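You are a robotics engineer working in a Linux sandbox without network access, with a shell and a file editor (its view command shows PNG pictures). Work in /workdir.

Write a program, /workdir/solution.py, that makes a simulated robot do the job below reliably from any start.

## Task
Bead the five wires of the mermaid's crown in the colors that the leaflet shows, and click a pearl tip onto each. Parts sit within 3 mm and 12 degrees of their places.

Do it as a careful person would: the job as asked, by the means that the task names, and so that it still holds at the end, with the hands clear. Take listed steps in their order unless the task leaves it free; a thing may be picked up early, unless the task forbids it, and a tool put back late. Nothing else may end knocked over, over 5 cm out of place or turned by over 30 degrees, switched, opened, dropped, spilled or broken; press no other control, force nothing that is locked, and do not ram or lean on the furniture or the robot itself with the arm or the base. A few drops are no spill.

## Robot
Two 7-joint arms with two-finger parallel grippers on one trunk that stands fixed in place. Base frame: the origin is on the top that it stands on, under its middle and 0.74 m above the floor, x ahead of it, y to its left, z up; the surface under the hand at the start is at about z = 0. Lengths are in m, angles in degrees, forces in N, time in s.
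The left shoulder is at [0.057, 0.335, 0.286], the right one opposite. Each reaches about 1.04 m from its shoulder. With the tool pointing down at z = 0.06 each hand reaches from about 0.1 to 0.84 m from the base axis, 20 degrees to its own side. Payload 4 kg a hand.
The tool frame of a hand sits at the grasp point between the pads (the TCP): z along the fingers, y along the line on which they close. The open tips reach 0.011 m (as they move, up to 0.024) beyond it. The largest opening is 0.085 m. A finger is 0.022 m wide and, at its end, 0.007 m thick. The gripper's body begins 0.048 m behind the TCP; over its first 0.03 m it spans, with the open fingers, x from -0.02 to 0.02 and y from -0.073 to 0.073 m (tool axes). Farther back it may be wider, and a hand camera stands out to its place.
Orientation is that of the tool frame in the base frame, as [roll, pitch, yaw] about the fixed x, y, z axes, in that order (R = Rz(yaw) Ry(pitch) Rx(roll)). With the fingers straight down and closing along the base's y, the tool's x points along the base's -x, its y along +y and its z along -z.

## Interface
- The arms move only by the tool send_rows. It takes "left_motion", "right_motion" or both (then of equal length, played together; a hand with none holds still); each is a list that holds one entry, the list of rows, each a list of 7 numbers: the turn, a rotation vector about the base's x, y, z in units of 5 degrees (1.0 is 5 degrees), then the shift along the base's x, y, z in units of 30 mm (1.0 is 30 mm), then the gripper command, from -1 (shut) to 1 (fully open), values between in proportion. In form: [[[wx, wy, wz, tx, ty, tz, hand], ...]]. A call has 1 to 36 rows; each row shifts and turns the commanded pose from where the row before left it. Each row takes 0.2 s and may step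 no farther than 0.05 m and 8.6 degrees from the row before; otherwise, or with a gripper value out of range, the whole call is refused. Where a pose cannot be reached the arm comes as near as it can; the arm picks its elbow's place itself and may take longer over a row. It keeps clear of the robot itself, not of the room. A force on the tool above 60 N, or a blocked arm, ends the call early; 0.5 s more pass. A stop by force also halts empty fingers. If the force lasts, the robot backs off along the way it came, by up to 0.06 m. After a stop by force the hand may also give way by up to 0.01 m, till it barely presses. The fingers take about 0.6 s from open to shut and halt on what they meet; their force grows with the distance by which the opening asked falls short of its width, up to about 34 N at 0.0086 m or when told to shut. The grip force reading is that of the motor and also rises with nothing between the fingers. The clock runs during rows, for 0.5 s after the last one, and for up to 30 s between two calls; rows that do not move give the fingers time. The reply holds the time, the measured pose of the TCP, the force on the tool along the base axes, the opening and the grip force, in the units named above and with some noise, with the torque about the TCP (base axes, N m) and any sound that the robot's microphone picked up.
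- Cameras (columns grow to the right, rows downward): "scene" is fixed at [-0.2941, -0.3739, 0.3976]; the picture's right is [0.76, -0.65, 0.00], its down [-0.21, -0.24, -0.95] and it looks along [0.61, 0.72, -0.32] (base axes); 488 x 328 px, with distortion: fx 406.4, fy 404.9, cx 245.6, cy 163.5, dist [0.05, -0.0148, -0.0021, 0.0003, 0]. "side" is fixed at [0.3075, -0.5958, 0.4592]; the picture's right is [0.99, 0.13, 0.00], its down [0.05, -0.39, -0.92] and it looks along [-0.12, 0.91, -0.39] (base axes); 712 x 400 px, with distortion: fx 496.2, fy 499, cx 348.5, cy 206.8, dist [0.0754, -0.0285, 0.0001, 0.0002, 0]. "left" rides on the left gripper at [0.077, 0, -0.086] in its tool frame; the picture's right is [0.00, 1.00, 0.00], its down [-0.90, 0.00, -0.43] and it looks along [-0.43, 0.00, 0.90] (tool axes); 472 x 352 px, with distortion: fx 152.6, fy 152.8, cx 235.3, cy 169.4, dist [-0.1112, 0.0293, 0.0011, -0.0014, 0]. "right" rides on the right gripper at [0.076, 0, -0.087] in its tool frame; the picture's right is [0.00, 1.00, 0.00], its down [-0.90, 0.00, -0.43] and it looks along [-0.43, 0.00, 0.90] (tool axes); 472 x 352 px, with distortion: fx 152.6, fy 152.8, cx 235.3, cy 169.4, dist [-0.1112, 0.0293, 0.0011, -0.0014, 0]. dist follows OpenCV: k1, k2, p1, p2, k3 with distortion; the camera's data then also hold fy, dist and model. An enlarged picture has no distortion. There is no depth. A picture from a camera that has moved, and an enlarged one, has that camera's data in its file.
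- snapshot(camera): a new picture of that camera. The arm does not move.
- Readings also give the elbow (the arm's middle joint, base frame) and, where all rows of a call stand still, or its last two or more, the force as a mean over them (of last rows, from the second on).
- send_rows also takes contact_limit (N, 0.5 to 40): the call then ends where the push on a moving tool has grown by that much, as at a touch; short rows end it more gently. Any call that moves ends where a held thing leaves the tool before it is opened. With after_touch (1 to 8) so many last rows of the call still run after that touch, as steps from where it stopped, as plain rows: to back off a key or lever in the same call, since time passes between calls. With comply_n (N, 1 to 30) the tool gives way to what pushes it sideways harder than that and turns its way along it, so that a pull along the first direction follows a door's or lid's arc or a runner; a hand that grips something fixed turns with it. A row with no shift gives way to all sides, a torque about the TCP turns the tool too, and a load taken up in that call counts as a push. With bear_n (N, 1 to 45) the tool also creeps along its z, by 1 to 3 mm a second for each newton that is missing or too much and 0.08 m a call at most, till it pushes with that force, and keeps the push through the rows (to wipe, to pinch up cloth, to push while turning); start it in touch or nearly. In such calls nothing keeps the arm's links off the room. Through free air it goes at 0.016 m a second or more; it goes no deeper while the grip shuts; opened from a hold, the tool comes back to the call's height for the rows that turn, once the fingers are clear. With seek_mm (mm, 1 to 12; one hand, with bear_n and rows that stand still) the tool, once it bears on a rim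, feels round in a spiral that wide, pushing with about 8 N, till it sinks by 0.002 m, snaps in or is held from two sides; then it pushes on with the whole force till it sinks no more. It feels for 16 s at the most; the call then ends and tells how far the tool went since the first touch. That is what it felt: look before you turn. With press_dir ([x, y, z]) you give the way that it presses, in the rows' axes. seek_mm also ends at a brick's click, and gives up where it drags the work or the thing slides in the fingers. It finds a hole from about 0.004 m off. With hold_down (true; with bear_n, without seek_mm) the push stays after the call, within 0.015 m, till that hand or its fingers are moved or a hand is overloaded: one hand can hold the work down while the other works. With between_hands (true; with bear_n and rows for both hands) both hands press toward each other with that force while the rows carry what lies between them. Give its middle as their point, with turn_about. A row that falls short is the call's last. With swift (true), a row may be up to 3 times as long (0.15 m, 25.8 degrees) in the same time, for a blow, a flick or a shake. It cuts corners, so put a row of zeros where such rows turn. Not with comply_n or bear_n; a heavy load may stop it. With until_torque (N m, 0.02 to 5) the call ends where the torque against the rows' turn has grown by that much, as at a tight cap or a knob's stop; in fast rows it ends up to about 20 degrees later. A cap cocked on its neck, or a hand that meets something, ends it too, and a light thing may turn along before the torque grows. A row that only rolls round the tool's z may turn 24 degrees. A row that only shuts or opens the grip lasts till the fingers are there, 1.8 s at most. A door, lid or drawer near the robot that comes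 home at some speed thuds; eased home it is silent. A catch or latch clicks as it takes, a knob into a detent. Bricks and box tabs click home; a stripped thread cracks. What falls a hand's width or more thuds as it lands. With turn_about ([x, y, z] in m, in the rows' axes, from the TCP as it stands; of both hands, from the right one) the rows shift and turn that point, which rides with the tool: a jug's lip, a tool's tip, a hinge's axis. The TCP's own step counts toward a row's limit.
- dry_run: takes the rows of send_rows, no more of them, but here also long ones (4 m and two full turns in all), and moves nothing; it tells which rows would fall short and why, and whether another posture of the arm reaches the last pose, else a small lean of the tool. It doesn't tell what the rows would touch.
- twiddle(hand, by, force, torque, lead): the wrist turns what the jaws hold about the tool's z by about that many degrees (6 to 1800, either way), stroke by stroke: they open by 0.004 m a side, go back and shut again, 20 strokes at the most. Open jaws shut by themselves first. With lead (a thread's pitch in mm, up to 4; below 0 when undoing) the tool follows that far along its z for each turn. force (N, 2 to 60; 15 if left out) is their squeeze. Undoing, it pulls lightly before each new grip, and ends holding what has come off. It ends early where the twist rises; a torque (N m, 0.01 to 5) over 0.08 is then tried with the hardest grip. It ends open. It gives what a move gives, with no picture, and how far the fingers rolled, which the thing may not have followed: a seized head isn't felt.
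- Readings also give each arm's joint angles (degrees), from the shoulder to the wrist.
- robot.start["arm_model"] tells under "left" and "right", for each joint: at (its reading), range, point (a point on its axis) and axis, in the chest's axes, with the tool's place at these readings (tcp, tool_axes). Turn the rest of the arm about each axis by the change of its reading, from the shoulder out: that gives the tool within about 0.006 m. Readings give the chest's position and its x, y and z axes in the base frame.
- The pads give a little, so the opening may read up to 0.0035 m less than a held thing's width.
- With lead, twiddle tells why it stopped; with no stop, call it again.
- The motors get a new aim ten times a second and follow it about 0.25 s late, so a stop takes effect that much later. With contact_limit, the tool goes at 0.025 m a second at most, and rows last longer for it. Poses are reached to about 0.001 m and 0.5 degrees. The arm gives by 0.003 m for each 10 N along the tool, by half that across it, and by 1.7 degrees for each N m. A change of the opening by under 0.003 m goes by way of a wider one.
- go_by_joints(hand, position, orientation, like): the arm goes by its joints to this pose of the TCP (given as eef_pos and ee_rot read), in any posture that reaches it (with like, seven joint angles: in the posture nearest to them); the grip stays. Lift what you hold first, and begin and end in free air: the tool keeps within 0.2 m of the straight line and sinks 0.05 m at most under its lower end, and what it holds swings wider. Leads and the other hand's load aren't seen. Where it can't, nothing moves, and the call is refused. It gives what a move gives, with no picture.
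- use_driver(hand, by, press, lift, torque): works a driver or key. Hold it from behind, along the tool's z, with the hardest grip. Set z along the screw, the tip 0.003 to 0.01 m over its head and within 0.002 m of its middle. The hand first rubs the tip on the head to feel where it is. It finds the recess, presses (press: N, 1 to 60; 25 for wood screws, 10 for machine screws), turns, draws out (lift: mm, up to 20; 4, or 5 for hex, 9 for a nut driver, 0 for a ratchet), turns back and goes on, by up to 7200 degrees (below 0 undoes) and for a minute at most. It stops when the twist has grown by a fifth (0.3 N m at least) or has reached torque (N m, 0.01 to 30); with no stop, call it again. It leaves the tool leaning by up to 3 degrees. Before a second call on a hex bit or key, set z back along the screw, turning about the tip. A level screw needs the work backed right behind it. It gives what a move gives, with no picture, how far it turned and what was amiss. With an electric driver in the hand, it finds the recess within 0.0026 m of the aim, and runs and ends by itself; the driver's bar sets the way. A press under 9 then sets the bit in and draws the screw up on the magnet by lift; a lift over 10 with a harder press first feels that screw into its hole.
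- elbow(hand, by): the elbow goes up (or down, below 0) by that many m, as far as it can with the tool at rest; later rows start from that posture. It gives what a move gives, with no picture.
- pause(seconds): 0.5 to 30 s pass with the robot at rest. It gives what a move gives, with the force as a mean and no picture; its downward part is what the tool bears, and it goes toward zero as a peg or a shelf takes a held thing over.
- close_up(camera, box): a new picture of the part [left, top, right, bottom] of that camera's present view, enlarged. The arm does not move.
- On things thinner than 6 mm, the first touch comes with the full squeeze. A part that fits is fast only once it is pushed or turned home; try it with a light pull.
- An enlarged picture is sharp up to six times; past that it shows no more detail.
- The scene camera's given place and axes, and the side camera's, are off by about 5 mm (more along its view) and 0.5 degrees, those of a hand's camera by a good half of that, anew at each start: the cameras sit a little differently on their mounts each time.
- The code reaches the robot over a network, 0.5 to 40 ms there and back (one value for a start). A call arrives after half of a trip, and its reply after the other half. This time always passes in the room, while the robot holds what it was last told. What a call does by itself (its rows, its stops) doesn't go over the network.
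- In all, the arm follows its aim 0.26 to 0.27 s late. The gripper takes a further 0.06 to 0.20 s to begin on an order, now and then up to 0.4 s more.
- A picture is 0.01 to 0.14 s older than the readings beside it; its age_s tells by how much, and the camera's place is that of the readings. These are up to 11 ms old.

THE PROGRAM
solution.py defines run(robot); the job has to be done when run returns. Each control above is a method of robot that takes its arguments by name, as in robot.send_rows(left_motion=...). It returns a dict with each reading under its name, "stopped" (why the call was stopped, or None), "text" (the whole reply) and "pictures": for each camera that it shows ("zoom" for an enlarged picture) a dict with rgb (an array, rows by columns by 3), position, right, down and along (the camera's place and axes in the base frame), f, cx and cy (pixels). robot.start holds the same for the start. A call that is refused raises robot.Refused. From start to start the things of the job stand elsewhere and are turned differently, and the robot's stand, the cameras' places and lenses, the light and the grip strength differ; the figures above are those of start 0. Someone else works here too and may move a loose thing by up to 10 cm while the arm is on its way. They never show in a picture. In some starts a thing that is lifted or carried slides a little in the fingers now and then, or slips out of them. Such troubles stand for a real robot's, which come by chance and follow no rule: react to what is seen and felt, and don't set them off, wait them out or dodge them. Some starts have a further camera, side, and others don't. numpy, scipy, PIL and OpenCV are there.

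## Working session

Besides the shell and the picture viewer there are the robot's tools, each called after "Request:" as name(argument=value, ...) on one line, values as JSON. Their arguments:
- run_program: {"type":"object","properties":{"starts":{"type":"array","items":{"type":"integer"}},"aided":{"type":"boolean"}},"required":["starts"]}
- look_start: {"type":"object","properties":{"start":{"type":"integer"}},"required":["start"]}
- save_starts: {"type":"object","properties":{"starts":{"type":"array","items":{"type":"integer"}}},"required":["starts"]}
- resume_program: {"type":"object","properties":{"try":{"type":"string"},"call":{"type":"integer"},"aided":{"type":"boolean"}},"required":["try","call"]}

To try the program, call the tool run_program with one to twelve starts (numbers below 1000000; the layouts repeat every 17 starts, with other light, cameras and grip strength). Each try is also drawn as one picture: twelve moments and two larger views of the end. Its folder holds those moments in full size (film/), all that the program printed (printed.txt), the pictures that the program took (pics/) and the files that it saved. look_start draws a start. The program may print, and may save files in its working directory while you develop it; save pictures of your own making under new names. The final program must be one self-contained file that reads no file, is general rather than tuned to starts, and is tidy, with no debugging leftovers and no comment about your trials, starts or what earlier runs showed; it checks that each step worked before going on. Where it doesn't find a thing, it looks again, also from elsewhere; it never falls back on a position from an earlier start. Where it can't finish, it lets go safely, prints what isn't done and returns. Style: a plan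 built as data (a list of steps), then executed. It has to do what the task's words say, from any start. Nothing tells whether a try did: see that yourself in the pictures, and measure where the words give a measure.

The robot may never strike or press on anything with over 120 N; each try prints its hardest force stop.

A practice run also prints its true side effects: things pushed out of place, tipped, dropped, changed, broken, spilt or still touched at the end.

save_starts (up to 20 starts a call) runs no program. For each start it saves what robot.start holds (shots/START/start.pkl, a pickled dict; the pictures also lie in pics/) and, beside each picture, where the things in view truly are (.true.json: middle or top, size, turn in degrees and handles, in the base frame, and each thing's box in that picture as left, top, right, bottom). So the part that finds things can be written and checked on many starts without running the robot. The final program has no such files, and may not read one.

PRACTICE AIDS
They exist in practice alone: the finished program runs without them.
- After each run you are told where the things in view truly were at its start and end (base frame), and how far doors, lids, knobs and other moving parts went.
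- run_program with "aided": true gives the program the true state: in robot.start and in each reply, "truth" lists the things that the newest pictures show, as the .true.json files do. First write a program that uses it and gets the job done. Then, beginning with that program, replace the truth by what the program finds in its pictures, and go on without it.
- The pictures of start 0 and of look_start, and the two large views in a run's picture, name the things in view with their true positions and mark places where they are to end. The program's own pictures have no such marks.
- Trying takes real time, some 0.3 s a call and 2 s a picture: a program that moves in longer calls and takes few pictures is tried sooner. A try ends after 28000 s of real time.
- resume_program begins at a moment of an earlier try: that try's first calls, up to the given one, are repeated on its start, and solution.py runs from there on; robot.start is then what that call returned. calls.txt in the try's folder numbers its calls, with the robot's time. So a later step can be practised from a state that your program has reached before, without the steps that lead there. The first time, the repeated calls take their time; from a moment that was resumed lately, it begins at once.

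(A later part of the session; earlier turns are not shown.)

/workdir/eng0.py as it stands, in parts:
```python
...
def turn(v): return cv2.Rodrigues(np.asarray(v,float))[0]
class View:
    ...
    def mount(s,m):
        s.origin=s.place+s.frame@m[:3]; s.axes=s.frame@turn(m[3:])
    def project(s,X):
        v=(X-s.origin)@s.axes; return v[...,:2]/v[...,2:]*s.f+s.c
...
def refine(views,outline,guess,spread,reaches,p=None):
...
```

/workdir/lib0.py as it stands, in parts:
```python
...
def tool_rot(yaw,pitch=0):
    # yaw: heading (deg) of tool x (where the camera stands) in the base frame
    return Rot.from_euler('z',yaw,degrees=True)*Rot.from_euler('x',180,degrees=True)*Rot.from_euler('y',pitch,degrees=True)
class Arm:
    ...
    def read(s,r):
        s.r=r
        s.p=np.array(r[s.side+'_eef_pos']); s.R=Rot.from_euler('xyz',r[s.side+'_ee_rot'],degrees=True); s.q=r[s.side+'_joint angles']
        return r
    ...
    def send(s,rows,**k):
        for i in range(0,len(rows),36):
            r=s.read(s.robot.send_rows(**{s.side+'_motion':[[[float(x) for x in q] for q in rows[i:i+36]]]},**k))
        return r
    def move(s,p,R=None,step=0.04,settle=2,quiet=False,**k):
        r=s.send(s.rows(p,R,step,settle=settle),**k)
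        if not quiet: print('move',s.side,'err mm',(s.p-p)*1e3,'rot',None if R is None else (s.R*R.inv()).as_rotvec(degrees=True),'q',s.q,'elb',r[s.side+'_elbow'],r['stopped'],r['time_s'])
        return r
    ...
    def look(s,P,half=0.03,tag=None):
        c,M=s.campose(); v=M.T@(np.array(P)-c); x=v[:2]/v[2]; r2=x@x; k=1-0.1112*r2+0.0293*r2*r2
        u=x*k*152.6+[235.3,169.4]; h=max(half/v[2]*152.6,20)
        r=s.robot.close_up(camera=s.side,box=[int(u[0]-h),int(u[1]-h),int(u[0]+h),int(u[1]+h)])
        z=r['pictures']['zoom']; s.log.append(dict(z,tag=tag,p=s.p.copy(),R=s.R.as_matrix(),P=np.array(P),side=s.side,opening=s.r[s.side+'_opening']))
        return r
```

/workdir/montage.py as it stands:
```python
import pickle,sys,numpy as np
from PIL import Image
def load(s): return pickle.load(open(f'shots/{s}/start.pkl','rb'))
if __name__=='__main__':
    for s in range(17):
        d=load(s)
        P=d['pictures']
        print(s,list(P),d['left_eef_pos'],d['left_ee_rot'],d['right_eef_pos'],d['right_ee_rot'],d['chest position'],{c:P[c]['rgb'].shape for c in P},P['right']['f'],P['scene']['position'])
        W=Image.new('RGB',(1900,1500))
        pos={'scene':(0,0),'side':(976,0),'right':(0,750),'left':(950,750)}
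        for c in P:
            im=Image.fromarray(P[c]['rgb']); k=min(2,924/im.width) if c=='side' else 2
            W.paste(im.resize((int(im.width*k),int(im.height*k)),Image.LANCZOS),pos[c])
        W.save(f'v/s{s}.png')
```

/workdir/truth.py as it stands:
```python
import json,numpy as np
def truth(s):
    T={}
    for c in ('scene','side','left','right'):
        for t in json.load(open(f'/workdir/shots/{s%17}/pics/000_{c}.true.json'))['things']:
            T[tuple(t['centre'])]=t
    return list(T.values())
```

View /workdir/v/a.png

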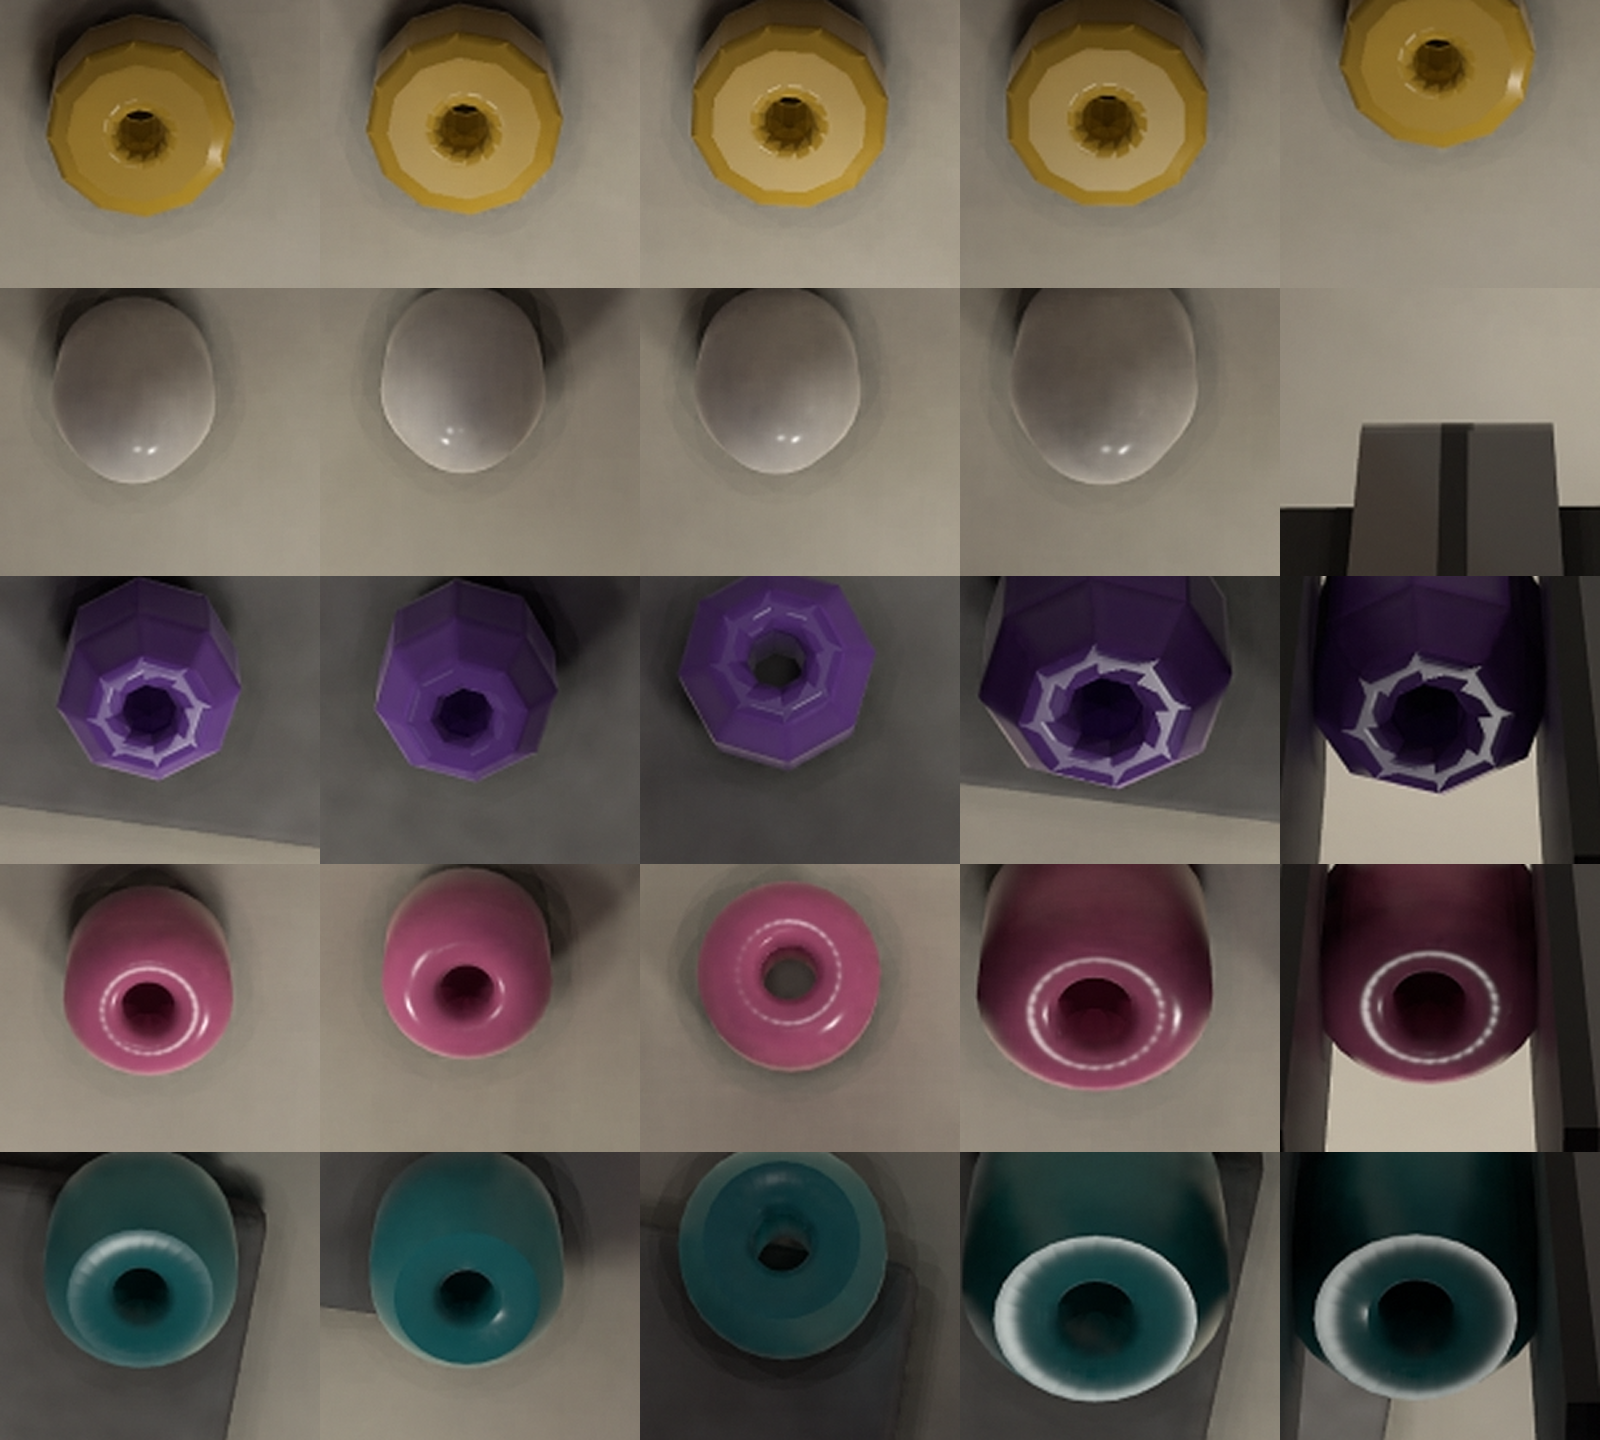

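```bash
cd /workdir && python3 fitcrown.py && python3 -c "
from truth import truth
for t in truth(0): print(t['name'],t['centre'],t['size'],t['tilt'],t['yaw'])"
```

```text
006 0 c [327.008 214.453] 171.0727170106625 mount [-1.298  0.775  2.36 ] [-0.301  0.277 -0.192] sd [0.039 0.085 0.08 ] [0.018 0.01  0.028]
  tips [58.84  85.867 94.375 86.272 59.065] off 0.05818383330697546 geo 51.066088183485405 37.96095832683775 [38.721  5.622  1.327 49.619 36.71  52.245] med [np.float64(0.23), np.float64(0.58), np.float64(0.41), np.float64(0.24), np.float64(0.19)]
006 1 c [326.163 215.44 ] 170.9118848162205 mount [-1.322  2.16   0.634] [-0.031  0.25  -0.021] sd [0.037 0.08  0.078] [0.017 0.01  0.026]
  tips [61.775 88.039 96.71  88.101 61.186] off 0.09539520022634948 geo 51.051581726564464 37.99749100297202 [40.464  5.666  1.339 49.651 38.196 52.391] med [np.float64(0.28), np.float64(0.54), np.float64(0.42), np.float64(0.25), np.float64(0.2)]
003 0 c [326.855 215.864] 171.69476547866716 mount [-0.113  2.193 -2.067] [-0.239  0.291  0.321] sd [0.444 0.526 2.106] [0.095 0.143 0.293]
  tips [57.594 81.512 92.743 84.366 56.143] off 0.4029338268324162 geo 50.849494947461835 37.86698651413895 [33.974  5.877  1.376 50.497 32.157 52.402] med [np.float64(0.51), np.float64(0.57), np.float64(0.73), np.float64(0.81), np.float64(0.39)]
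003 1 c [326.566 215.53 ] 170.6095862121217 mount [-0.178  2.537 -3.623] [-0.093  0.319  0.367] sd [0.444 0.542 2.093] [0.1   0.145 0.295]
  tips [55.412 81.688 90.881 84.571 55.285] off 0.6124098398634797 geo 51.21472112177209 38.74485119554364 [35.262  5.92   1.19  50.993 32.55  52.723] med [np.float64(0.51), np.float64(0.95), np.float64(0.89), np.float64(0.94), np.float64(0.45)]
purple bead [0.123, 0.171, 0.007] [0.015, 0.015, 0.014] 0 -155.0
teal bead [0.179, 0.345, 0.008] [0.016, 0.016, 0.016] 0 -61.0
yellow bead [0.385, 0.347, 0.01] [0.018, 0.018, 0.01] 0 -146.0
purple bead [0.223, -0.004, 0.012] [0.015, 0.015, 0.014] 0 -174.0
yellow bead [0.234, 0.24, 0.005] [0.018, 0.018, 0.01] 0 -87.0
teal bead [0.515, 0.497, 0.008] [0.016, 0.016, 0.016] 0 123.0
yellow bead [0.3, 0.31, 0.005] [0.018, 0.018, 0.01] 0 43.0
pink bead [0.192, -0.071, 0.006] [0.014, 0.014, 0.012] 0 51.0
teal bead [0.398, -0.053, 0.013] [0.016, 0.016, 0.016] 0 89.0
yellow bead [0.185, 0.129, 0.005] [0.018, 0.018, 0.01] 0 -8.0
purple bead [0.476, 0.448, 0.012] [0.015, 0.015, 0.014] 0 124.0
purple bead [0.448, 0.43, 0.012] [0.015, 0.015, 0.014] 0 74.0
pearl tip [0.482, 0.403, 0.009] [0.014, 0.014, 0.018] 0 -170.0
pearl tip [0.21, 0.173, 0.009] [0.014, 0.014, 0.018] 0 -125.0
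pearl tip [0.355, 0.011, 0.014] [0.014, 0.014, 0.018] 0 128.0
pearl tip [0.203, 0.071, 0.007] [0.014, 0.014, 0.018] 88 -74.0
```

```bash
cd /workdir && cat > e1.py <<'EOF'
def run(robot):
    L=Arm(robot,'left'); A=Arm(robot,'right'); out=open('out.txt','w')
    def P(*a): print(*a,file=out,flush=True)
    def goj(a,p,yaw,pitch=0):
        b=0.33 if a.side=='left' else -0.33
        az=np.degrees(np.arctan2(p[1]-b,p[0]-0.06)); sg=-1 if a.side=='left' else 1
        a.read(robot.go_by_joints(hand=a.side,position=list(map(float,p)),orientation=tool_rot(yaw,pitch).as_euler('xyz',degrees=True).tolist(),like=[sg*az,10,0,90,0,80,sg*(yaw-az)]))
    def shot(P,half,tag):
        A.read(robot.pause(seconds=0.6)); A.look(P,half,tag)
    def mv(p,R=None,**k): return A.move(np.array(p),R,quiet=True,**k)
    def fine(p,R):
        for i in range(6):
            mv(p,R,settle=4)
            if np.hypot(*(A.p-p)[:2])<0.00025: break
        return i
    def grip(w):
        A.grip=w/0.0425-1; return A.send([[0]*6+[A.grip]]*3)
    goj(L,[0.28,0.5,0.45],0); goj(A,[0.3,0.0,0.25],0)
    for name,q in (('purple',[0.223,-0.004,0.012]),('teal',[0.398,-0.053,0.013]),('pink',[0.192,-0.071,0.006]),('yellow',[0.185,0.129,0.005]),('pearl',[0.355,0.011,0.014])):
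        q=np.array(q); az=np.degrees(np.arctan2(q[1]+0.33,q[0]-0.06))
        for yaw,pitch in ((az,37),(az,-25),(az-70,-25),(az-70,10)):
            if name in('teal',) and yaw==az and pitch<0: yaw=az+60
            R=tool_rot(yaw,pitch); mv(q+[0,0,0.11],R); mv(q+[0,0,0.02]-R.apply([0,0,0.035]),R); shot(q,0.02,name)
        mv(q+[0,0,0.12],tool_rot(az))
    c=np.array([0.3262,0.2154]); a=np.radians(170.9+76); W=c+0.05105*np.array([np.cos(a),np.sin(a)]); tip=0.061
    R=tool_rot(np.degrees(a)-270)
    for name,q,sup in (('purple',[0.223,-0.004],0.005),('pearl',[0.355,0.011],0.005)):
        grip(0.03); mv([*q,0.1],R); mv([*q,0.05],R); fine(np.r_[q,sup+0.025],R); off=np.r_[q,sup]-A.p
        r=grip(0); P(name,'open',r['right_opening'],'off',off*1e3)
        off-=R.apply([0,1,0])*(R.apply([0,1,0])@off)
        mv([*q,0.13],R); mv([*W,0.13],R)
        u,v=R.apply([1,0,0]),R.apply([0,1,0])
        for dx,dy in (((0,0),(1,0),(-1,0),(0,1),(0,-1),(2,0),(-2,0),(0,2),(0,-2),(3,0),(0,0)) if name=='purple' else ((0,0),)):
            p=np.r_[W,tip+0.004]-off+(u*dx+v*dy)*1e-3; n=fine(p,R); p0=A.p.copy()
            shot(A.p+off+[0,0,0.007],0.02,f'{name}_held_{dx}_{dy}')
            r=A.send([[0,0,0,0,0,-0.002/0.03,-1]]*10,contact_limit=4)
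            P(name,dx,dy,'n',n,'err',(p0-p)*1e3,'moved',(A.p-p0)*1e3,'bottom',(A.p+off)[2]*1e3,'F',r['right_wrist_force'],r['right_opening'],r['stopped'],r['time_s'])
            if name=='purple' and (dx,dy)!=(0,0): mv(p+[0,0,0.003],R,step=0.006)
            elif name=='purple' and not hasattr(A,'once'): A.once=1; shot(A.p+off+[0,0,0.007],0.02,'in'); mv(p+[0,0,0.003],R,step=0.006)
        if name=='purple':
            r=A.send([[0,0,0,0,0,-0.002/0.03,-1]]*10,contact_limit=3); P('down',(A.p+off)[2]*1e3,r['right_wrist_force'],r['stopped'])
        else:
            for lim in (4,6,8,10):
                shot(A.p+off+[0,0,0.007],0.02,'press')
                r=A.send([[0,0,0,0,0,-0.001/0.03,-1]]*8,contact_limit=lim); P('press',lim,(A.p+off)[2]*1e3,r['right_wrist_force'],r['text'])
                if 'click' in r['text']: break
            shot(A.p+off+[0,0,0.007],0.02,'pressed')
            mv(A.p+[0,0,0.0005],R); P('rel',A.p,A.r['right_wrist_force'])
            for i in range(3):
                r=A.send([[0,0,0,0,0,0.001/0.03,-1]]+[[0]*6+[-1]]*3); P('pull',(A.p+off)[2]*1e3,r['right_wrist_force'])
                if r['right_wrist_force'][2]<-3: break
        grip(0.026); mv(A.p+[0,0,0.05],R,step=0.01); shot([*W,0.05],0.025,name+'_done'); mv(A.p+[0,0,0.03],R)
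    mv([0.28,0.0,0.25],R)
    pickle.dump(A.log,open('log.pkl','wb')); print(list(A.r))
EOF
cat lib0.py e1.py > solution.py
```

```text
(no output)
```

Request:
run_program(starts=[0])

```text
start 0: the program ran to its end; ended at 370 s after 251 calls; force stops 0; side effects: md weed tipped; picture: runs/008_start0/film.png
truly, at the start (base frame, m): purple bead middle [0.123, 0.171, 0.007], turned -155.0 degrees; teal bead middle [0.179, 0.345, 0.008], turned -61.0 degrees; yellow bead middle [0.385, 0.347, 0.01], turned -146.0 degrees; purple bead middle [0.223, -0.004, 0.012], turned -174.0 degrees; yellow bead middle [0.234, 0.24, 0.005], turned -87.0 degrees; teal bead middle [0.515, 0.497, 0.008], turned 123.0 degrees; yellow bead middle [0.3, 0.31, 0.005], turned 43.0 degrees; pink bead middle [0.192, -0.071, 0.006], turned 51.0 degrees; teal bead middle [0.398, -0.053, 0.013], turned 89.0 degrees; yellow bead middle [0.185, 0.129, 0.005], turned -8.0 degrees; purple bead middle [0.476, 0.448, 0.012], turned 124.0 degrees; purple bead middle [0.448, 0.43, 0.012], turned 74.0 degrees; pearl tip middle [0.482, 0.403, 0.009], turned -170.0 degrees; pearl tip middle [0.21, 0.173, 0.009], turned -125.0 degrees; pearl tip middle [0.355, 0.011, 0.014], turned 128.0 degrees; pearl tip middle [0.203, 0.071, 0.007], turned -74.0 degrees
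truly, at the end (base frame, m): purple bead middle [0.123, 0.171, 0.007], turned -155.0 degrees; teal bead middle [0.179, 0.345, 0.008], turned -61.0 degrees; yellow bead middle [0.385, 0.347, 0.01], turned -146.0 degrees; purple bead middle [0.305, 0.168, 0.047], turned -176.0 degrees; yellow bead middle [0.234, 0.24, 0.005], turned -87.0 degrees; teal bead middle [0.515, 0.497, 0.008], turned 123.0 degrees; yellow bead middle [0.3, 0.31, 0.005], turned 43.0 degrees; pink bead middle [0.192, -0.071, 0.006], turned 51.0 degrees; teal bead middle [0.398, -0.053, 0.013], turned 89.0 degrees; yellow bead middle [0.185, 0.129, 0.005], turned -8.0 degrees; purple bead middle [0.476, 0.448, 0.012], turned 124.0 degrees; purple bead middle [0.448, 0.43, 0.012], turned 74.0 degrees; pearl tip middle [0.482, 0.403, 0.009], turned -170.0 degrees; pearl tip middle [0.21, 0.173, 0.009], turned -125.0 degrees; pearl tip middle [0.306, 0.169, 0.063], turned 128.0 degrees; pearl tip middle [0.203, 0.071, 0.007], turned -74.0 degrees
['stopped', 'text', 'time_s', 'left_eef_pos', 'left_ee_rot', 'left_wrist_force', 'left_mean force', 'left_ft_torque', 'left_opening', 'left_grasp_force', 'left_joint angles', 'left_elbow', 'right_eef_pos', 'right_ee_rot', 'right_wrist_force', 'right_mean force', 'right_ft_torque', 'right_opening', 'right_grasp_force', 'right_joint angles', 'right_elbow', "right joints allow a turn about the tool's z of", 'chest position', 'chest axes', 'pictures']
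```

```bash
cd /workdir && cat runs/008_start0/out.txt
```

```text
purple open 0.0147 off [  0.2   0.1 -25.5]
purple 0 0 n 5 err [-0.1381  0.1001 -0.5   ] moved [ -0.7  -0.5 -20. ] bottom 44.500000000000014 F [0.2, 0.2, -0.5] 0.0147 None 174.2
purple 1 0 n 1 err [ 0.2421 -0.0076 -0.1   ] moved [  0.9   1.6 -19.8] bottom 45.1 F [-0.3, -0.1, -0.7] 0.0147 None 184.0
purple -1 0 n 5 err [-0.1182  0.9078  0.3   ] moved [  0.4  -0.7 -20.4] bottom 44.90000000000001 F [0.1, 0.1, 0.0] 0.0147 None 199.0
purple 0 1 n 5 err [ 0.7543  0.3199 -0.2   ] moved [  0.4  -0.6 -20.2] bottom 44.6 F [0.1, -0.2, -0.8] 0.0147 None 213.8
purple 0 -1 n 5 err [ 0.5696 -0.2197 -0.4   ] moved [ -0.6  -0.5 -20. ] bottom 44.6 F [0.2, 0.2, 0.1] 0.0147 None 228.7
purple 2 0 n 3 err [ 0.0223 -0.0152  0.5   ] moved [  0.   -0.3 -21.5] bottom 44.000000000000014 F [0.5, 0.1, -0.3] 0.0147 None 240.4
purple -2 0 n 5 err [0.2016 0.3154 0.6   ] moved [-0.2  1.1 -3.5] bottom 62.1 F [-0.3, -1.1, 0.7] 0.0147 stopped in row 4 (right hand): the force on the tool changed by as much as was asked; the commanded pose now lies on the row's line, as far along as the tool got 254.3
purple 0 2 n 5 err [-0.3534 -0.1603  0.2   ] moved [-0.7  0.6 -3. ] bottom 62.2 F [-0.7, 0.4, 1.9] 0.0147 stopped in row 4 (right hand): the force on the tool changed by as much as was asked; the commanded pose now lies on the row's line, as far along as the tool got 267.5
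purple 0 -2 n 5 err [ 0.4773 -0.4395 -0.4   ] moved [ -0.7  -0.5 -20.8] bottom 43.800000000000004 F [0.6, 0.2, 0.2] 0.0147 None 281.8
purple 3 0 n 5 err [0.0025 0.4771 0.4   ] moved [ -0.5  -0.3 -20.3] bottom 45.1 F [-0.3, 0.3, -0.3] 0.0147 None 296.8
purple 0 0 n 1 err [0.1619 0.1001 0.4   ] moved [  0.4  -0.8 -20.1] bottom 45.300000000000004 F [0.4, -0.3, 0.1] 0.0147 None 305.4
down 40.00000000000001 [-0.7, -0.4, 0.2] stopped in row 5 (right hand): the force on the tool changed by as much as was asked; the commanded pose now lies on the row's line, as far along as the tool got
pearl open 0.0135 off [ -0.6  -0.4 -24.5]
pearl 0 0 n 5 err [0.6655 0.3118 0.4   ] moved [-0.4 -0.6 -6.6] bottom 58.800000000000004 F [-1.0, -0.2, 0.3] 0.0135 stopped in row 6 (right hand): the force on the tool changed by as much as was asked; the commanded pose now lies on the row's line, as far along as the tool got 344.2
press 4 58.7 [-0.4, -0.3, 0.4] time_s: 346.5
left_eef_pos: [0.2801, 0.5002, 0.4497]
left_ee_rot: [-179.9, -0.2, 0.2]
left_wrist_force: [0.5, -0.6, 0.2]
left_ft_torque: [-0.02, 0.01, -0.01]
left_opening: 0.0852
left_grasp_force: 0.1
left_joint angles: [-37.4, -4.5, 0.6, 84.6, -0.1, 99.7, 37.9]
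left_elbow: [0.0309, 0.314, 0.7049]
right_eef_pos: [0.3071, 0.1685, 0.0832]
right_ee_rot: [-180.0, 0.0, -22.9]
right_wrist_force: [-0.4, -0.3, 0.4]
right_ft_torque: [-0.02, -0.01, -0.01]
right_opening: 0.0135
right_grasp_force: 33.8
right_joint angles: [76.3, 47.2, 23.2, 80.9, -20.3, 56.0, -71.3]
right_elbow: [0.1384, -0.0293, 0.568]
right joints allow a turn about the tool's z of: [130.0, -300.0]
chest position: [0.0, 0.0, 0.2859]
chest axes: [[1.0, 0.0, 0.0], [0.0, 1.0, 0.0], [0.0, 0.0, 1.0]]
stopped in row 3 (right hand): the force on the tool changed by as much as was asked; the commanded pose now lies on the row's line, as far along as the tool got
press 6 58.100000000000016 [-0.3, -0.8, 0.5] time_s: 349.2
left_eef_pos: [0.2801, 0.5002, 0.4497]
left_ee_rot: [-179.9, -0.2, 0.2]
left_wrist_force: [-0.2, 0.6, -0.2]
left_ft_torque: [-0.05, -0.01, 0.0]
left_opening: 0.0852
left_grasp_force: 0.0
left_joint angles: [-37.4, -4.5, 0.6, 84.6, -0.1, 99.7, 37.9]
left_elbow: [0.0309, 0.314, 0.7049]
right_eef_pos: [0.3073, 0.1685, 0.0826]
right_ee_rot: [-180.0, 0.0, -22.9]
right_wrist_force: [-0.3, -0.8, 0.5]
right_ft_torque: [-0.04, 0.03, 0.0]
right_opening: 0.0135
right_grasp_force: 34.0
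right_joint angles: [76.3, 47.2, 23.1, 80.9, -20.3, 56.0, -71.3]
right_elbow: [0.1384, -0.0293, 0.568]
right joints allow a turn about the tool's z of: [130.0, -300.0]
chest position: [0.0, 0.0, 0.2859]
chest axes: [[1.0, 0.0, 0.0], [0.0, 1.0, 0.0], [0.0, 0.0, 1.0]]
stopped in row 5 (right hand): the force on the tool changed by as much as was asked; the commanded pose now lies on the row's line, as far along as the tool got
press 8 57.300000000000004 [-0.9, -0.1, 0.7] time_s: 352.4
left_eef_pos: [0.2801, 0.5002, 0.4497]
left_ee_rot: [-179.9, -0.2, 0.2]
left_wrist_force: [0.4, -0.3, 0.0]
left_ft_torque: [-0.03, -0.04, 0.0]
left_opening: 0.0852
left_grasp_force: 0.0
left_joint angles: [-37.4, -4.5, 0.6, 84.6, -0.1, 99.7, 37.9]
left_elbow: [0.0309, 0.314, 0.7049]
right_eef_pos: [0.3072, 0.1688, 0.0818]
right_ee_rot: [-180.0, 0.0, -22.9]
right_wrist_force: [-0.9, -0.1, 0.7]
right_ft_torque: [-0.03, -0.01, -0.01]
right_opening: 0.0135
right_grasp_force: 33.7
right_joint angles: [76.2, 47.3, 23.1, 80.8, -20.3, 55.9, -71.3]
right_elbow: [0.1423, -0.0272, 0.5691]
right joints allow a turn about the tool's z of: [130.0, -300.0]
chest position: [0.0, 0.0, 0.2859]
chest axes: [[1.0, 0.0, 0.0], [0.0, 1.0, 0.0], [0.0, 0.0, 1.0]]
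stopped in row 7 (right hand): the force on the tool changed by as much as was asked; the commanded pose now lies on the row's line, as far along as the tool got
press 10 53.400000000000006 [-1.4, -2.3, 5.6] time_s: 355.7
left_eef_pos: [0.2801, 0.5001, 0.4497]
left_ee_rot: [-179.9, -0.2, 0.2]
left_wrist_force: [-0.2, 0.5, 0.7]
left_ft_torque: [0.01, 0.04, -0.01]
left_opening: 0.0852
left_grasp_force: 0.1
left_joint angles: [-37.4, -4.5, 0.6, 84.6, -0.1, 99.7, 37.9]
left_elbow: [0.0309, 0.314, 0.7049]
right_eef_pos: [0.3068, 0.1682, 0.0779]
right_ee_rot: [-179.9, 0.0, -22.9]
right_wrist_force: [-1.4, -2.3, 5.6]
right_ft_torque: [-0.01, -0.01, 0.02]
right_opening: 0.0135
right_grasp_force: 33.8
right_joint angles: [76.2, 47.6, 22.9, 81.2, -20.4, 55.3, -71.2]
right_elbow: [0.1376, -0.0273, 0.5684]
right joints allow a turn about the tool's z of: [130.0, -300.0]
chest position: [0.0, 0.0, 0.2859]
chest axes: [[1.0, 0.0, 0.0001], [0.0, 1.0, 0.0], [-0.0001, 0.0, 1.0]]
heard: snap
rel [0.3068 0.1682 0.0778] [-0.3, -1.0, 5.6]
pull 53.3 [-0.3, -1.2, 3.6]
pull 53.3 [0.7, -1.3, 2.6]
pull 53.3 [0.3, 0.3, -0.2]
```

```bash
cd /workdir
stat -c '%y %n' runs/007_start*/{log.pkl,film.png} runs/008_start0/{film.png,log.pkl,calls.txt} runs/006_start0/film.png; ls runs/008_start0; tail -3 runs/007_start0/calls.txt | cut -c1-200; python3 -c "
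import pickle,cv2,numpy as np
L=pickle.load(open('runs/008_start0/log.pkl','rb'))
print([v['tag'] for v in L])
ims=[cv2.resize(v['rgb'][...,::-1][15:335,76:396],(260,260),interpolation=cv2.INTER_AREA) for v in L[:20]+L[20:23]+L[-7:]]
cv2.imwrite('v/a.png',np.vstack([np.hstack(ims[i:i+6]) for i in range(0,30,6)]))
"
```

```text
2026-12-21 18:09:46.479061766 +0000 runs/007_start0/log.pkl
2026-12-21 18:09:28.563061148 +0000 runs/007_start13/log.pkl
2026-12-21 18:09:29.527061181 +0000 runs/007_start7/log.pkl
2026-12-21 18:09:30.279061207 +0000 runs/007_start9/log.pkl
1970-01-01 00:00:00.000000000 +0000 runs/007_start0/film.png
1970-01-01 00:00:00.000000000 +0000 runs/007_start13/film.png
1970-01-01 00:00:00.000000000 +0000 runs/007_start7/film.png
1970-01-01 00:00:00.000000000 +0000 runs/007_start9/film.png
1970-01-01 00:00:00.000000000 +0000 runs/008_start0/film.png
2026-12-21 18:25:33.663094410 +0000 runs/008_start0/log.pkl
1970-01-01 00:00:00.000000000 +0000 runs/008_start0/calls.txt
1970-01-01 00:00:00.000000000 +0000 runs/006_start0/film.png
calls.txt
film
film.png
log.pkl
out.txt
pics
printed.txt
solution.py
32 51.0 s close_up
33 52.8 s send_rows
34 52.8 s close_up
['purple', 'purple', 'purple', 'purple', 'teal', 'teal', 'teal', 'teal', 'pink', 'pink', 'pink', 'pink', 'yellow', 'yellow', 'yellow', 'yellow', 'pearl', 'pearl', 'pearl', 'pearl', 'purple_held_0_0', 'in', 'purple_held_1_0', 'purple_held_-1_0', 'purple_held_0_1', 'purple_held_0_-1', 'purple_held_2_0', 'purple_held_-2_0', 'purple_held_0_2', 'purple_held_0_-2', 'purple_held_3_0', 'purple_held_0_0', 'purple_done', 'pearl_held_0_0', 'press', 'press', 'press', 'press', 'pressed', 'pearl_done']
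```

View /workdir/v/a.png

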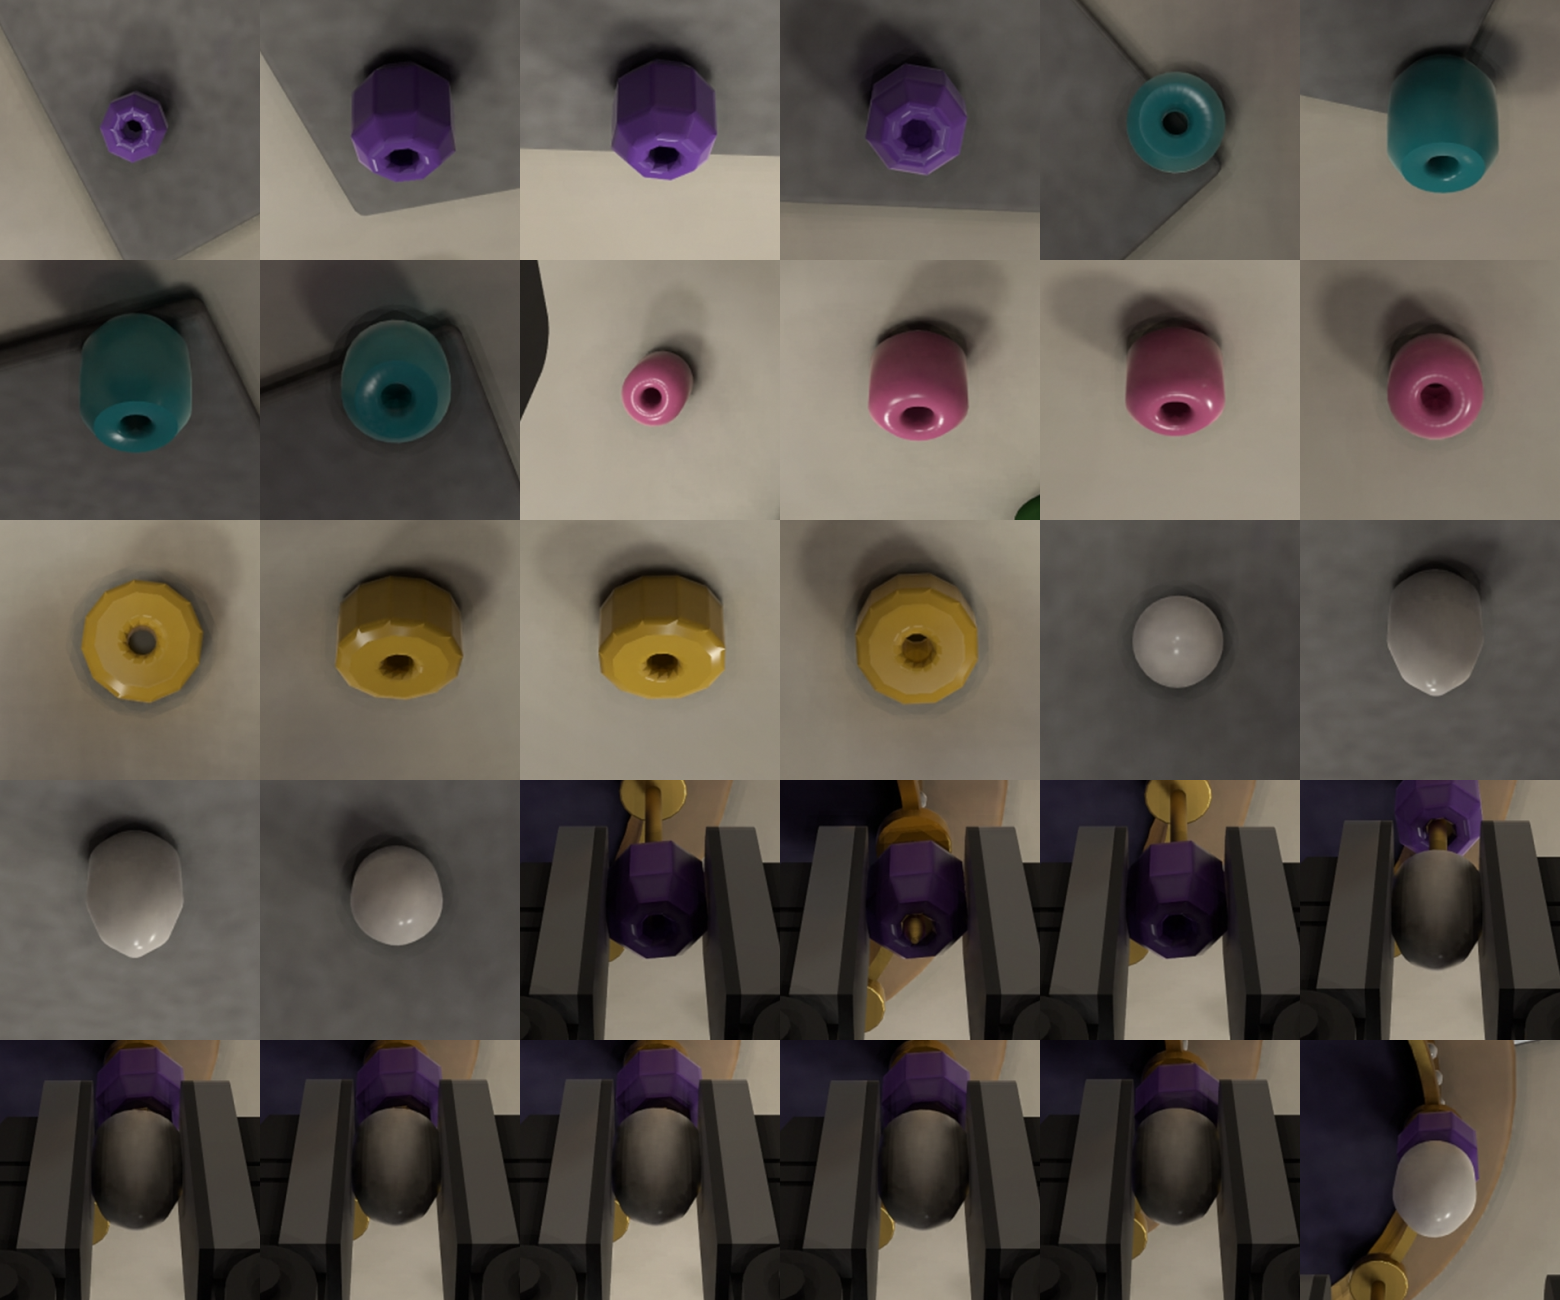

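```bash
cd /workdir && python3 -c "
from montage import load
import numpy as np
d=load(0)
for s in ('left','right'):
    m=d['arm_model'][s]
    print(s,[k for k in m] if isinstance(m,dict) else m)
    J=m['joints'] if 'joints' in m else m
    for j in J: print(j)
print({k:v for k,v in d['pictures']['left'].items() if k!='rgb'})
for s in range(17):
    d=load(s); print(s,d['left_joint angles'],d['right_joint angles'])
"
cat > fitparts.py <<'EOF'
from eng0 import *
SH={'purple':(8,[(5.2,7),(7.8,3.5)]),'yellow':(12,[(7,5),(9.1,3.2)]),
 'teal':(36,[(6,8),(7,5.5),(7.7,3),(8,0.5)]),'pink':(36,[(4.5,6),(6,5.2),(6.7,4),(7,2)]),
 'pearl':(36,[(4.8,-9),(6.2,-7),(6.9,-4),(7,-1),(6.3,2),(4.8,5),(2.5,7.6),(0.4,9)])}
def mk(kind,off):
    n,prof=SH[kind]; a=np.arange(n)*2*np.pi/n
    def verts(p):
        pr=p[off:].reshape(-1,2)
        if kind!='pearl': pr=np.vstack([pr,pr*[1,-1]])
        return np.stack([pr[:,:1]*np.cos(a),pr[:,:1]*np.sin(a),pr[:,1:]+0*a],-1).reshape(-1,3)
    def outline(view,p):
        def proj(p):
            return view.project(p[:3]+verts(p)@turn([0,0,p[3]]).T)+p[4+2*view.i:6+2*view.i]*1e3
        uv=proj(p); h=cv2.convexHull(uv.astype(np.float32),returnPoints=False)[:,0]; h2=np.roll(h,-1)
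        d=uv[h2]-uv[h]; l=np.linalg.norm(d,axis=1); c=np.r_[0,np.cumsum(l)]; s=(np.arange(120)+.5)/120*c[-1]; k=np.searchsorted(c,s)-1; t=((s-c[k])/l[k])[:,None]
        def fn(p): u=proj(p); return u[h[k]]*(1-t)+u[h2[k]]*t
        return fn,d[k][:,::-1]*[1,-1]/l[k,None]
    return outline
L8=pickle.load(open('runs/008_start0/log.pkl','rb'))
ims=[]
for n,kind in enumerate(['purple','teal','pink','yellow','pearl']):
    V=[View(v) for v in L8[4*n:4*n+4]]
    for i,v in enumerate(V): v.i=i; v.mount(np.r_[-1.3e-3,0.8e-3,2.4e-3,np.radians([-0.3,0.28,-0.19])])
    prof=np.array(SH[kind][1],float)*1e-3; out=mk(kind,12); best=None
    for spin in np.radians([0,10,20,30] if SH[kind][0]<20 else [0]):
        g=np.r_[L8[4*n]['P'],spin,np.zeros(8),prof.ravel()]
        sp=np.r_[[0.002]*3,0.3,[0.002]*8,0*prof.ravel()]
        p=refine(V,out,g,sp,[16,12,8,5,4])[0]
        s2=np.ones_like(prof)*0.0005; s2[:,1]=0.0005 if SH[kind][0]<20 else 0; s2[0,1]=0.0002
        if kind=='pearl': s2[-1,1]=0.0002
        sp[12:]=s2.ravel()
        p,sd,r,w,marks=refine(V,out,g,sp,[4,3,3,2,2],p)
        sc=np.mean(w*(abs(r)<0.7))
        if best is None or sc>best[0]: best=sc,p,marks
    sc,p,marks=best
    print(kind,round(sc,2),p[:3]*1e3,np.degrees(p[3]),'shift',p[4:12]*1e3,'\n  ',(p[12:]*1e3).reshape(-1,2).round(2).tolist())
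    row=[]
    for v,(fn,nn,t,w) in zip(V,marks):
        im=cv2.resize(v.rgb[...,::-1],None,fx=2,fy=2); U=fn(p)
        for u in U: cv2.circle(im,tuple(np.round(u*2+0.5).astype(int)),1,(0,255,0),-1)
        c=(U.mean(0)*2).astype(int); row.append(cv2.getRectSubPix(im,(330,330),tuple(map(float,c))))
    ims.append(np.hstack(row))
cv2.imwrite('v/a.png',cv2.resize(np.vstack(ims),None,fx=.8,fy=.8,interpolation=cv2.INTER_AREA))
EOF
python3 fitparts.py
```

```text
left ['at', 'range', 'point', 'axis', 'slides', 'tcp', 'tool_axes']
at
range
point
axis
slides
tcp
tool_axes
right ['at', 'range', 'point', 'axis', 'slides', 'tcp', 'tool_axes']
at
range
point
axis
slides
tcp
tool_axes
{'position': array([0.3493, 0.6203, 0.3481]), 'right': array([9.e-04, 1.e+00, 6.e-04]), 'down': array([ 0.9018, -0.0011,  0.4322]), 'along': array([ 4.322e-01,  1.000e-04, -9.018e-01]), 'f': 152.6, 'cx': 235.3, 'cy': 169.4, 'fy': 152.8, 'dist': array([-0.1112,  0.0293,  0.0011, -0.0014,  0.    ]), 'model': 'radial', 'age_s': 0.044}
0 [-31.2, 23.6, 11.1, 85.1, -4.6, 71.7, -137.2] [47.1, 20.8, 1.0, 78.2, -0.4, 81.0, 133.9]
1 [-16.3, 14.9, 23.9, 85.9, -6.0, 80.5, -139.5] [52.7, 26.5, 2.4, 71.9, -1.1, 81.6, 129.6]
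2 [-8.6, 23.0, 31.3, 85.9, -12.2, 74.5, -138.8] [45.8, 21.2, -0.3, 83.3, 0.1, 75.5, 133.9]
3 [15.6, 18.3, 47.4, 87.3, -13.6, 80.4, -147.3] [49.0, 23.3, 1.4, 79.2, -0.6, 77.5, 132.4]
4 [32.6, 24.1, -4.0, 64.0, 1.6, 91.8, 143.7] [37.2, 24.3, 76.7, 92.9, -23.9, 81.9, -138.2]
5 [39.9, 29.8, -0.2, 54.7, 0.1, 95.4, 140.1] [33.6, 22.3, 70.7, 90.3, -21.1, 82.5, -141.4]
6 [9.0, 17.0, 29.6, 85.6, -8.5, 79.6, -158.9] [46.3, 22.0, -0.2, 83.2, 0.1, 74.9, 133.4]
7 [33.9, 43.1, -6.6, 43.5, 4.5, 93.6, 141.6] [21.7, 12.4, 53.3, 99.0, -10.3, 73.8, -146.2]
8 [5.7, 8.7, 35.7, 87.8, -5.1, 85.2, -149.9] [47.3, 22.2, 0.1, 79.2, 0.0, 78.6, 132.7]
9 [16.8, 15.9, 38.0, 91.9, -10.1, 75.6, -157.3] [43.3, 16.2, 0.3, 75.6, -0.1, 88.1, 137.0]
10 [32.4, 29.1, 70.8, 91.2, -27.9, 79.6, -138.7] [32.0, 14.6, -11.9, 82.9, 3.0, 82.7, 136.0]
11 [-38.9, 22.1, 2.4, 83.1, -0.9, 74.9, -138.5] [52.0, 27.4, 0.7, 73.7, -0.3, 78.8, 128.6]
12 [0.4, 26.8, 37.0, 77.4, -15.9, 81.0, -143.9] [42.7, 17.1, -1.5, 75.9, 0.5, 87.0, 135.8]
13 [44.8, 36.1, 0.3, 43.8, -0.2, 100.0, 135.4] [24.6, 14.8, 59.1, 94.8, -13.0, 77.7, -143.5]
14 [35.1, 28.0, -6.1, 59.2, 2.9, 92.8, 139.7] [31.8, 20.5, 66.2, 84.8, -18.7, 86.7, -145.9]
15 [-0.9, 12.6, 32.7, 84.5, -6.8, 84.8, -146.3] [38.8, 17.2, -5.9, 83.0, 1.8, 80.0, 135.2]
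16 [24.6, 10.3, 45.3, 92.1, -7.5, 80.7, -158.5] [46.8, 22.6, -0.2, 83.4, 0.1, 73.9, 133.0]
purple 0.8 [224.257  -5.287  11.01 ] 6.118284467117896 shift [ 1.034 -0.665 -0.291 -0.908  0.154 -0.118  0.738 -0.666] 
   [[4.95, 7.0], [7.51, 4.0]]
teal 0.66 [398.782 -54.075  12.09 ] -2.5016332698250636 shift [ 1.226 -1.201  1.061 -0.14   0.486 -1.646  0.992  2.931] 
   [[5.74, 8.01], [7.14, 5.5], [7.95, 3.0], [8.02, 0.5]]
pink 0.7 [192.385 -72.181   4.742] 2.2826692501501733 shift [ 2.856 -0.243 -1.099 -0.638  0.453  0.174 -0.648  0.223] 
   [[4.5, 6.0], [5.84, 5.2], [6.96, 4.0], [7.0, 2.0]]
yellow 0.66 [185.912 128.172   4.755] -7.801356111876505 shift [ 1.512  0.088 -0.962 -0.103 -0.427  0.027  0.77  -0.042] 
   [[6.68, 4.93], [8.95, 3.29]]
pearl 0.82 [355.823  10.169  13.16 ] -7.6954787981882555 shift [-0.061 -0.92  -1.525  0.465  0.23  -0.518  0.823 -1.194] 
   [[4.92, -9.09], [6.55, -7.0], [6.76, -4.0], [6.85, -1.0], [6.11, 2.0], [4.98, 5.0], [2.42, 7.6], [0.4, 9.0]]
```

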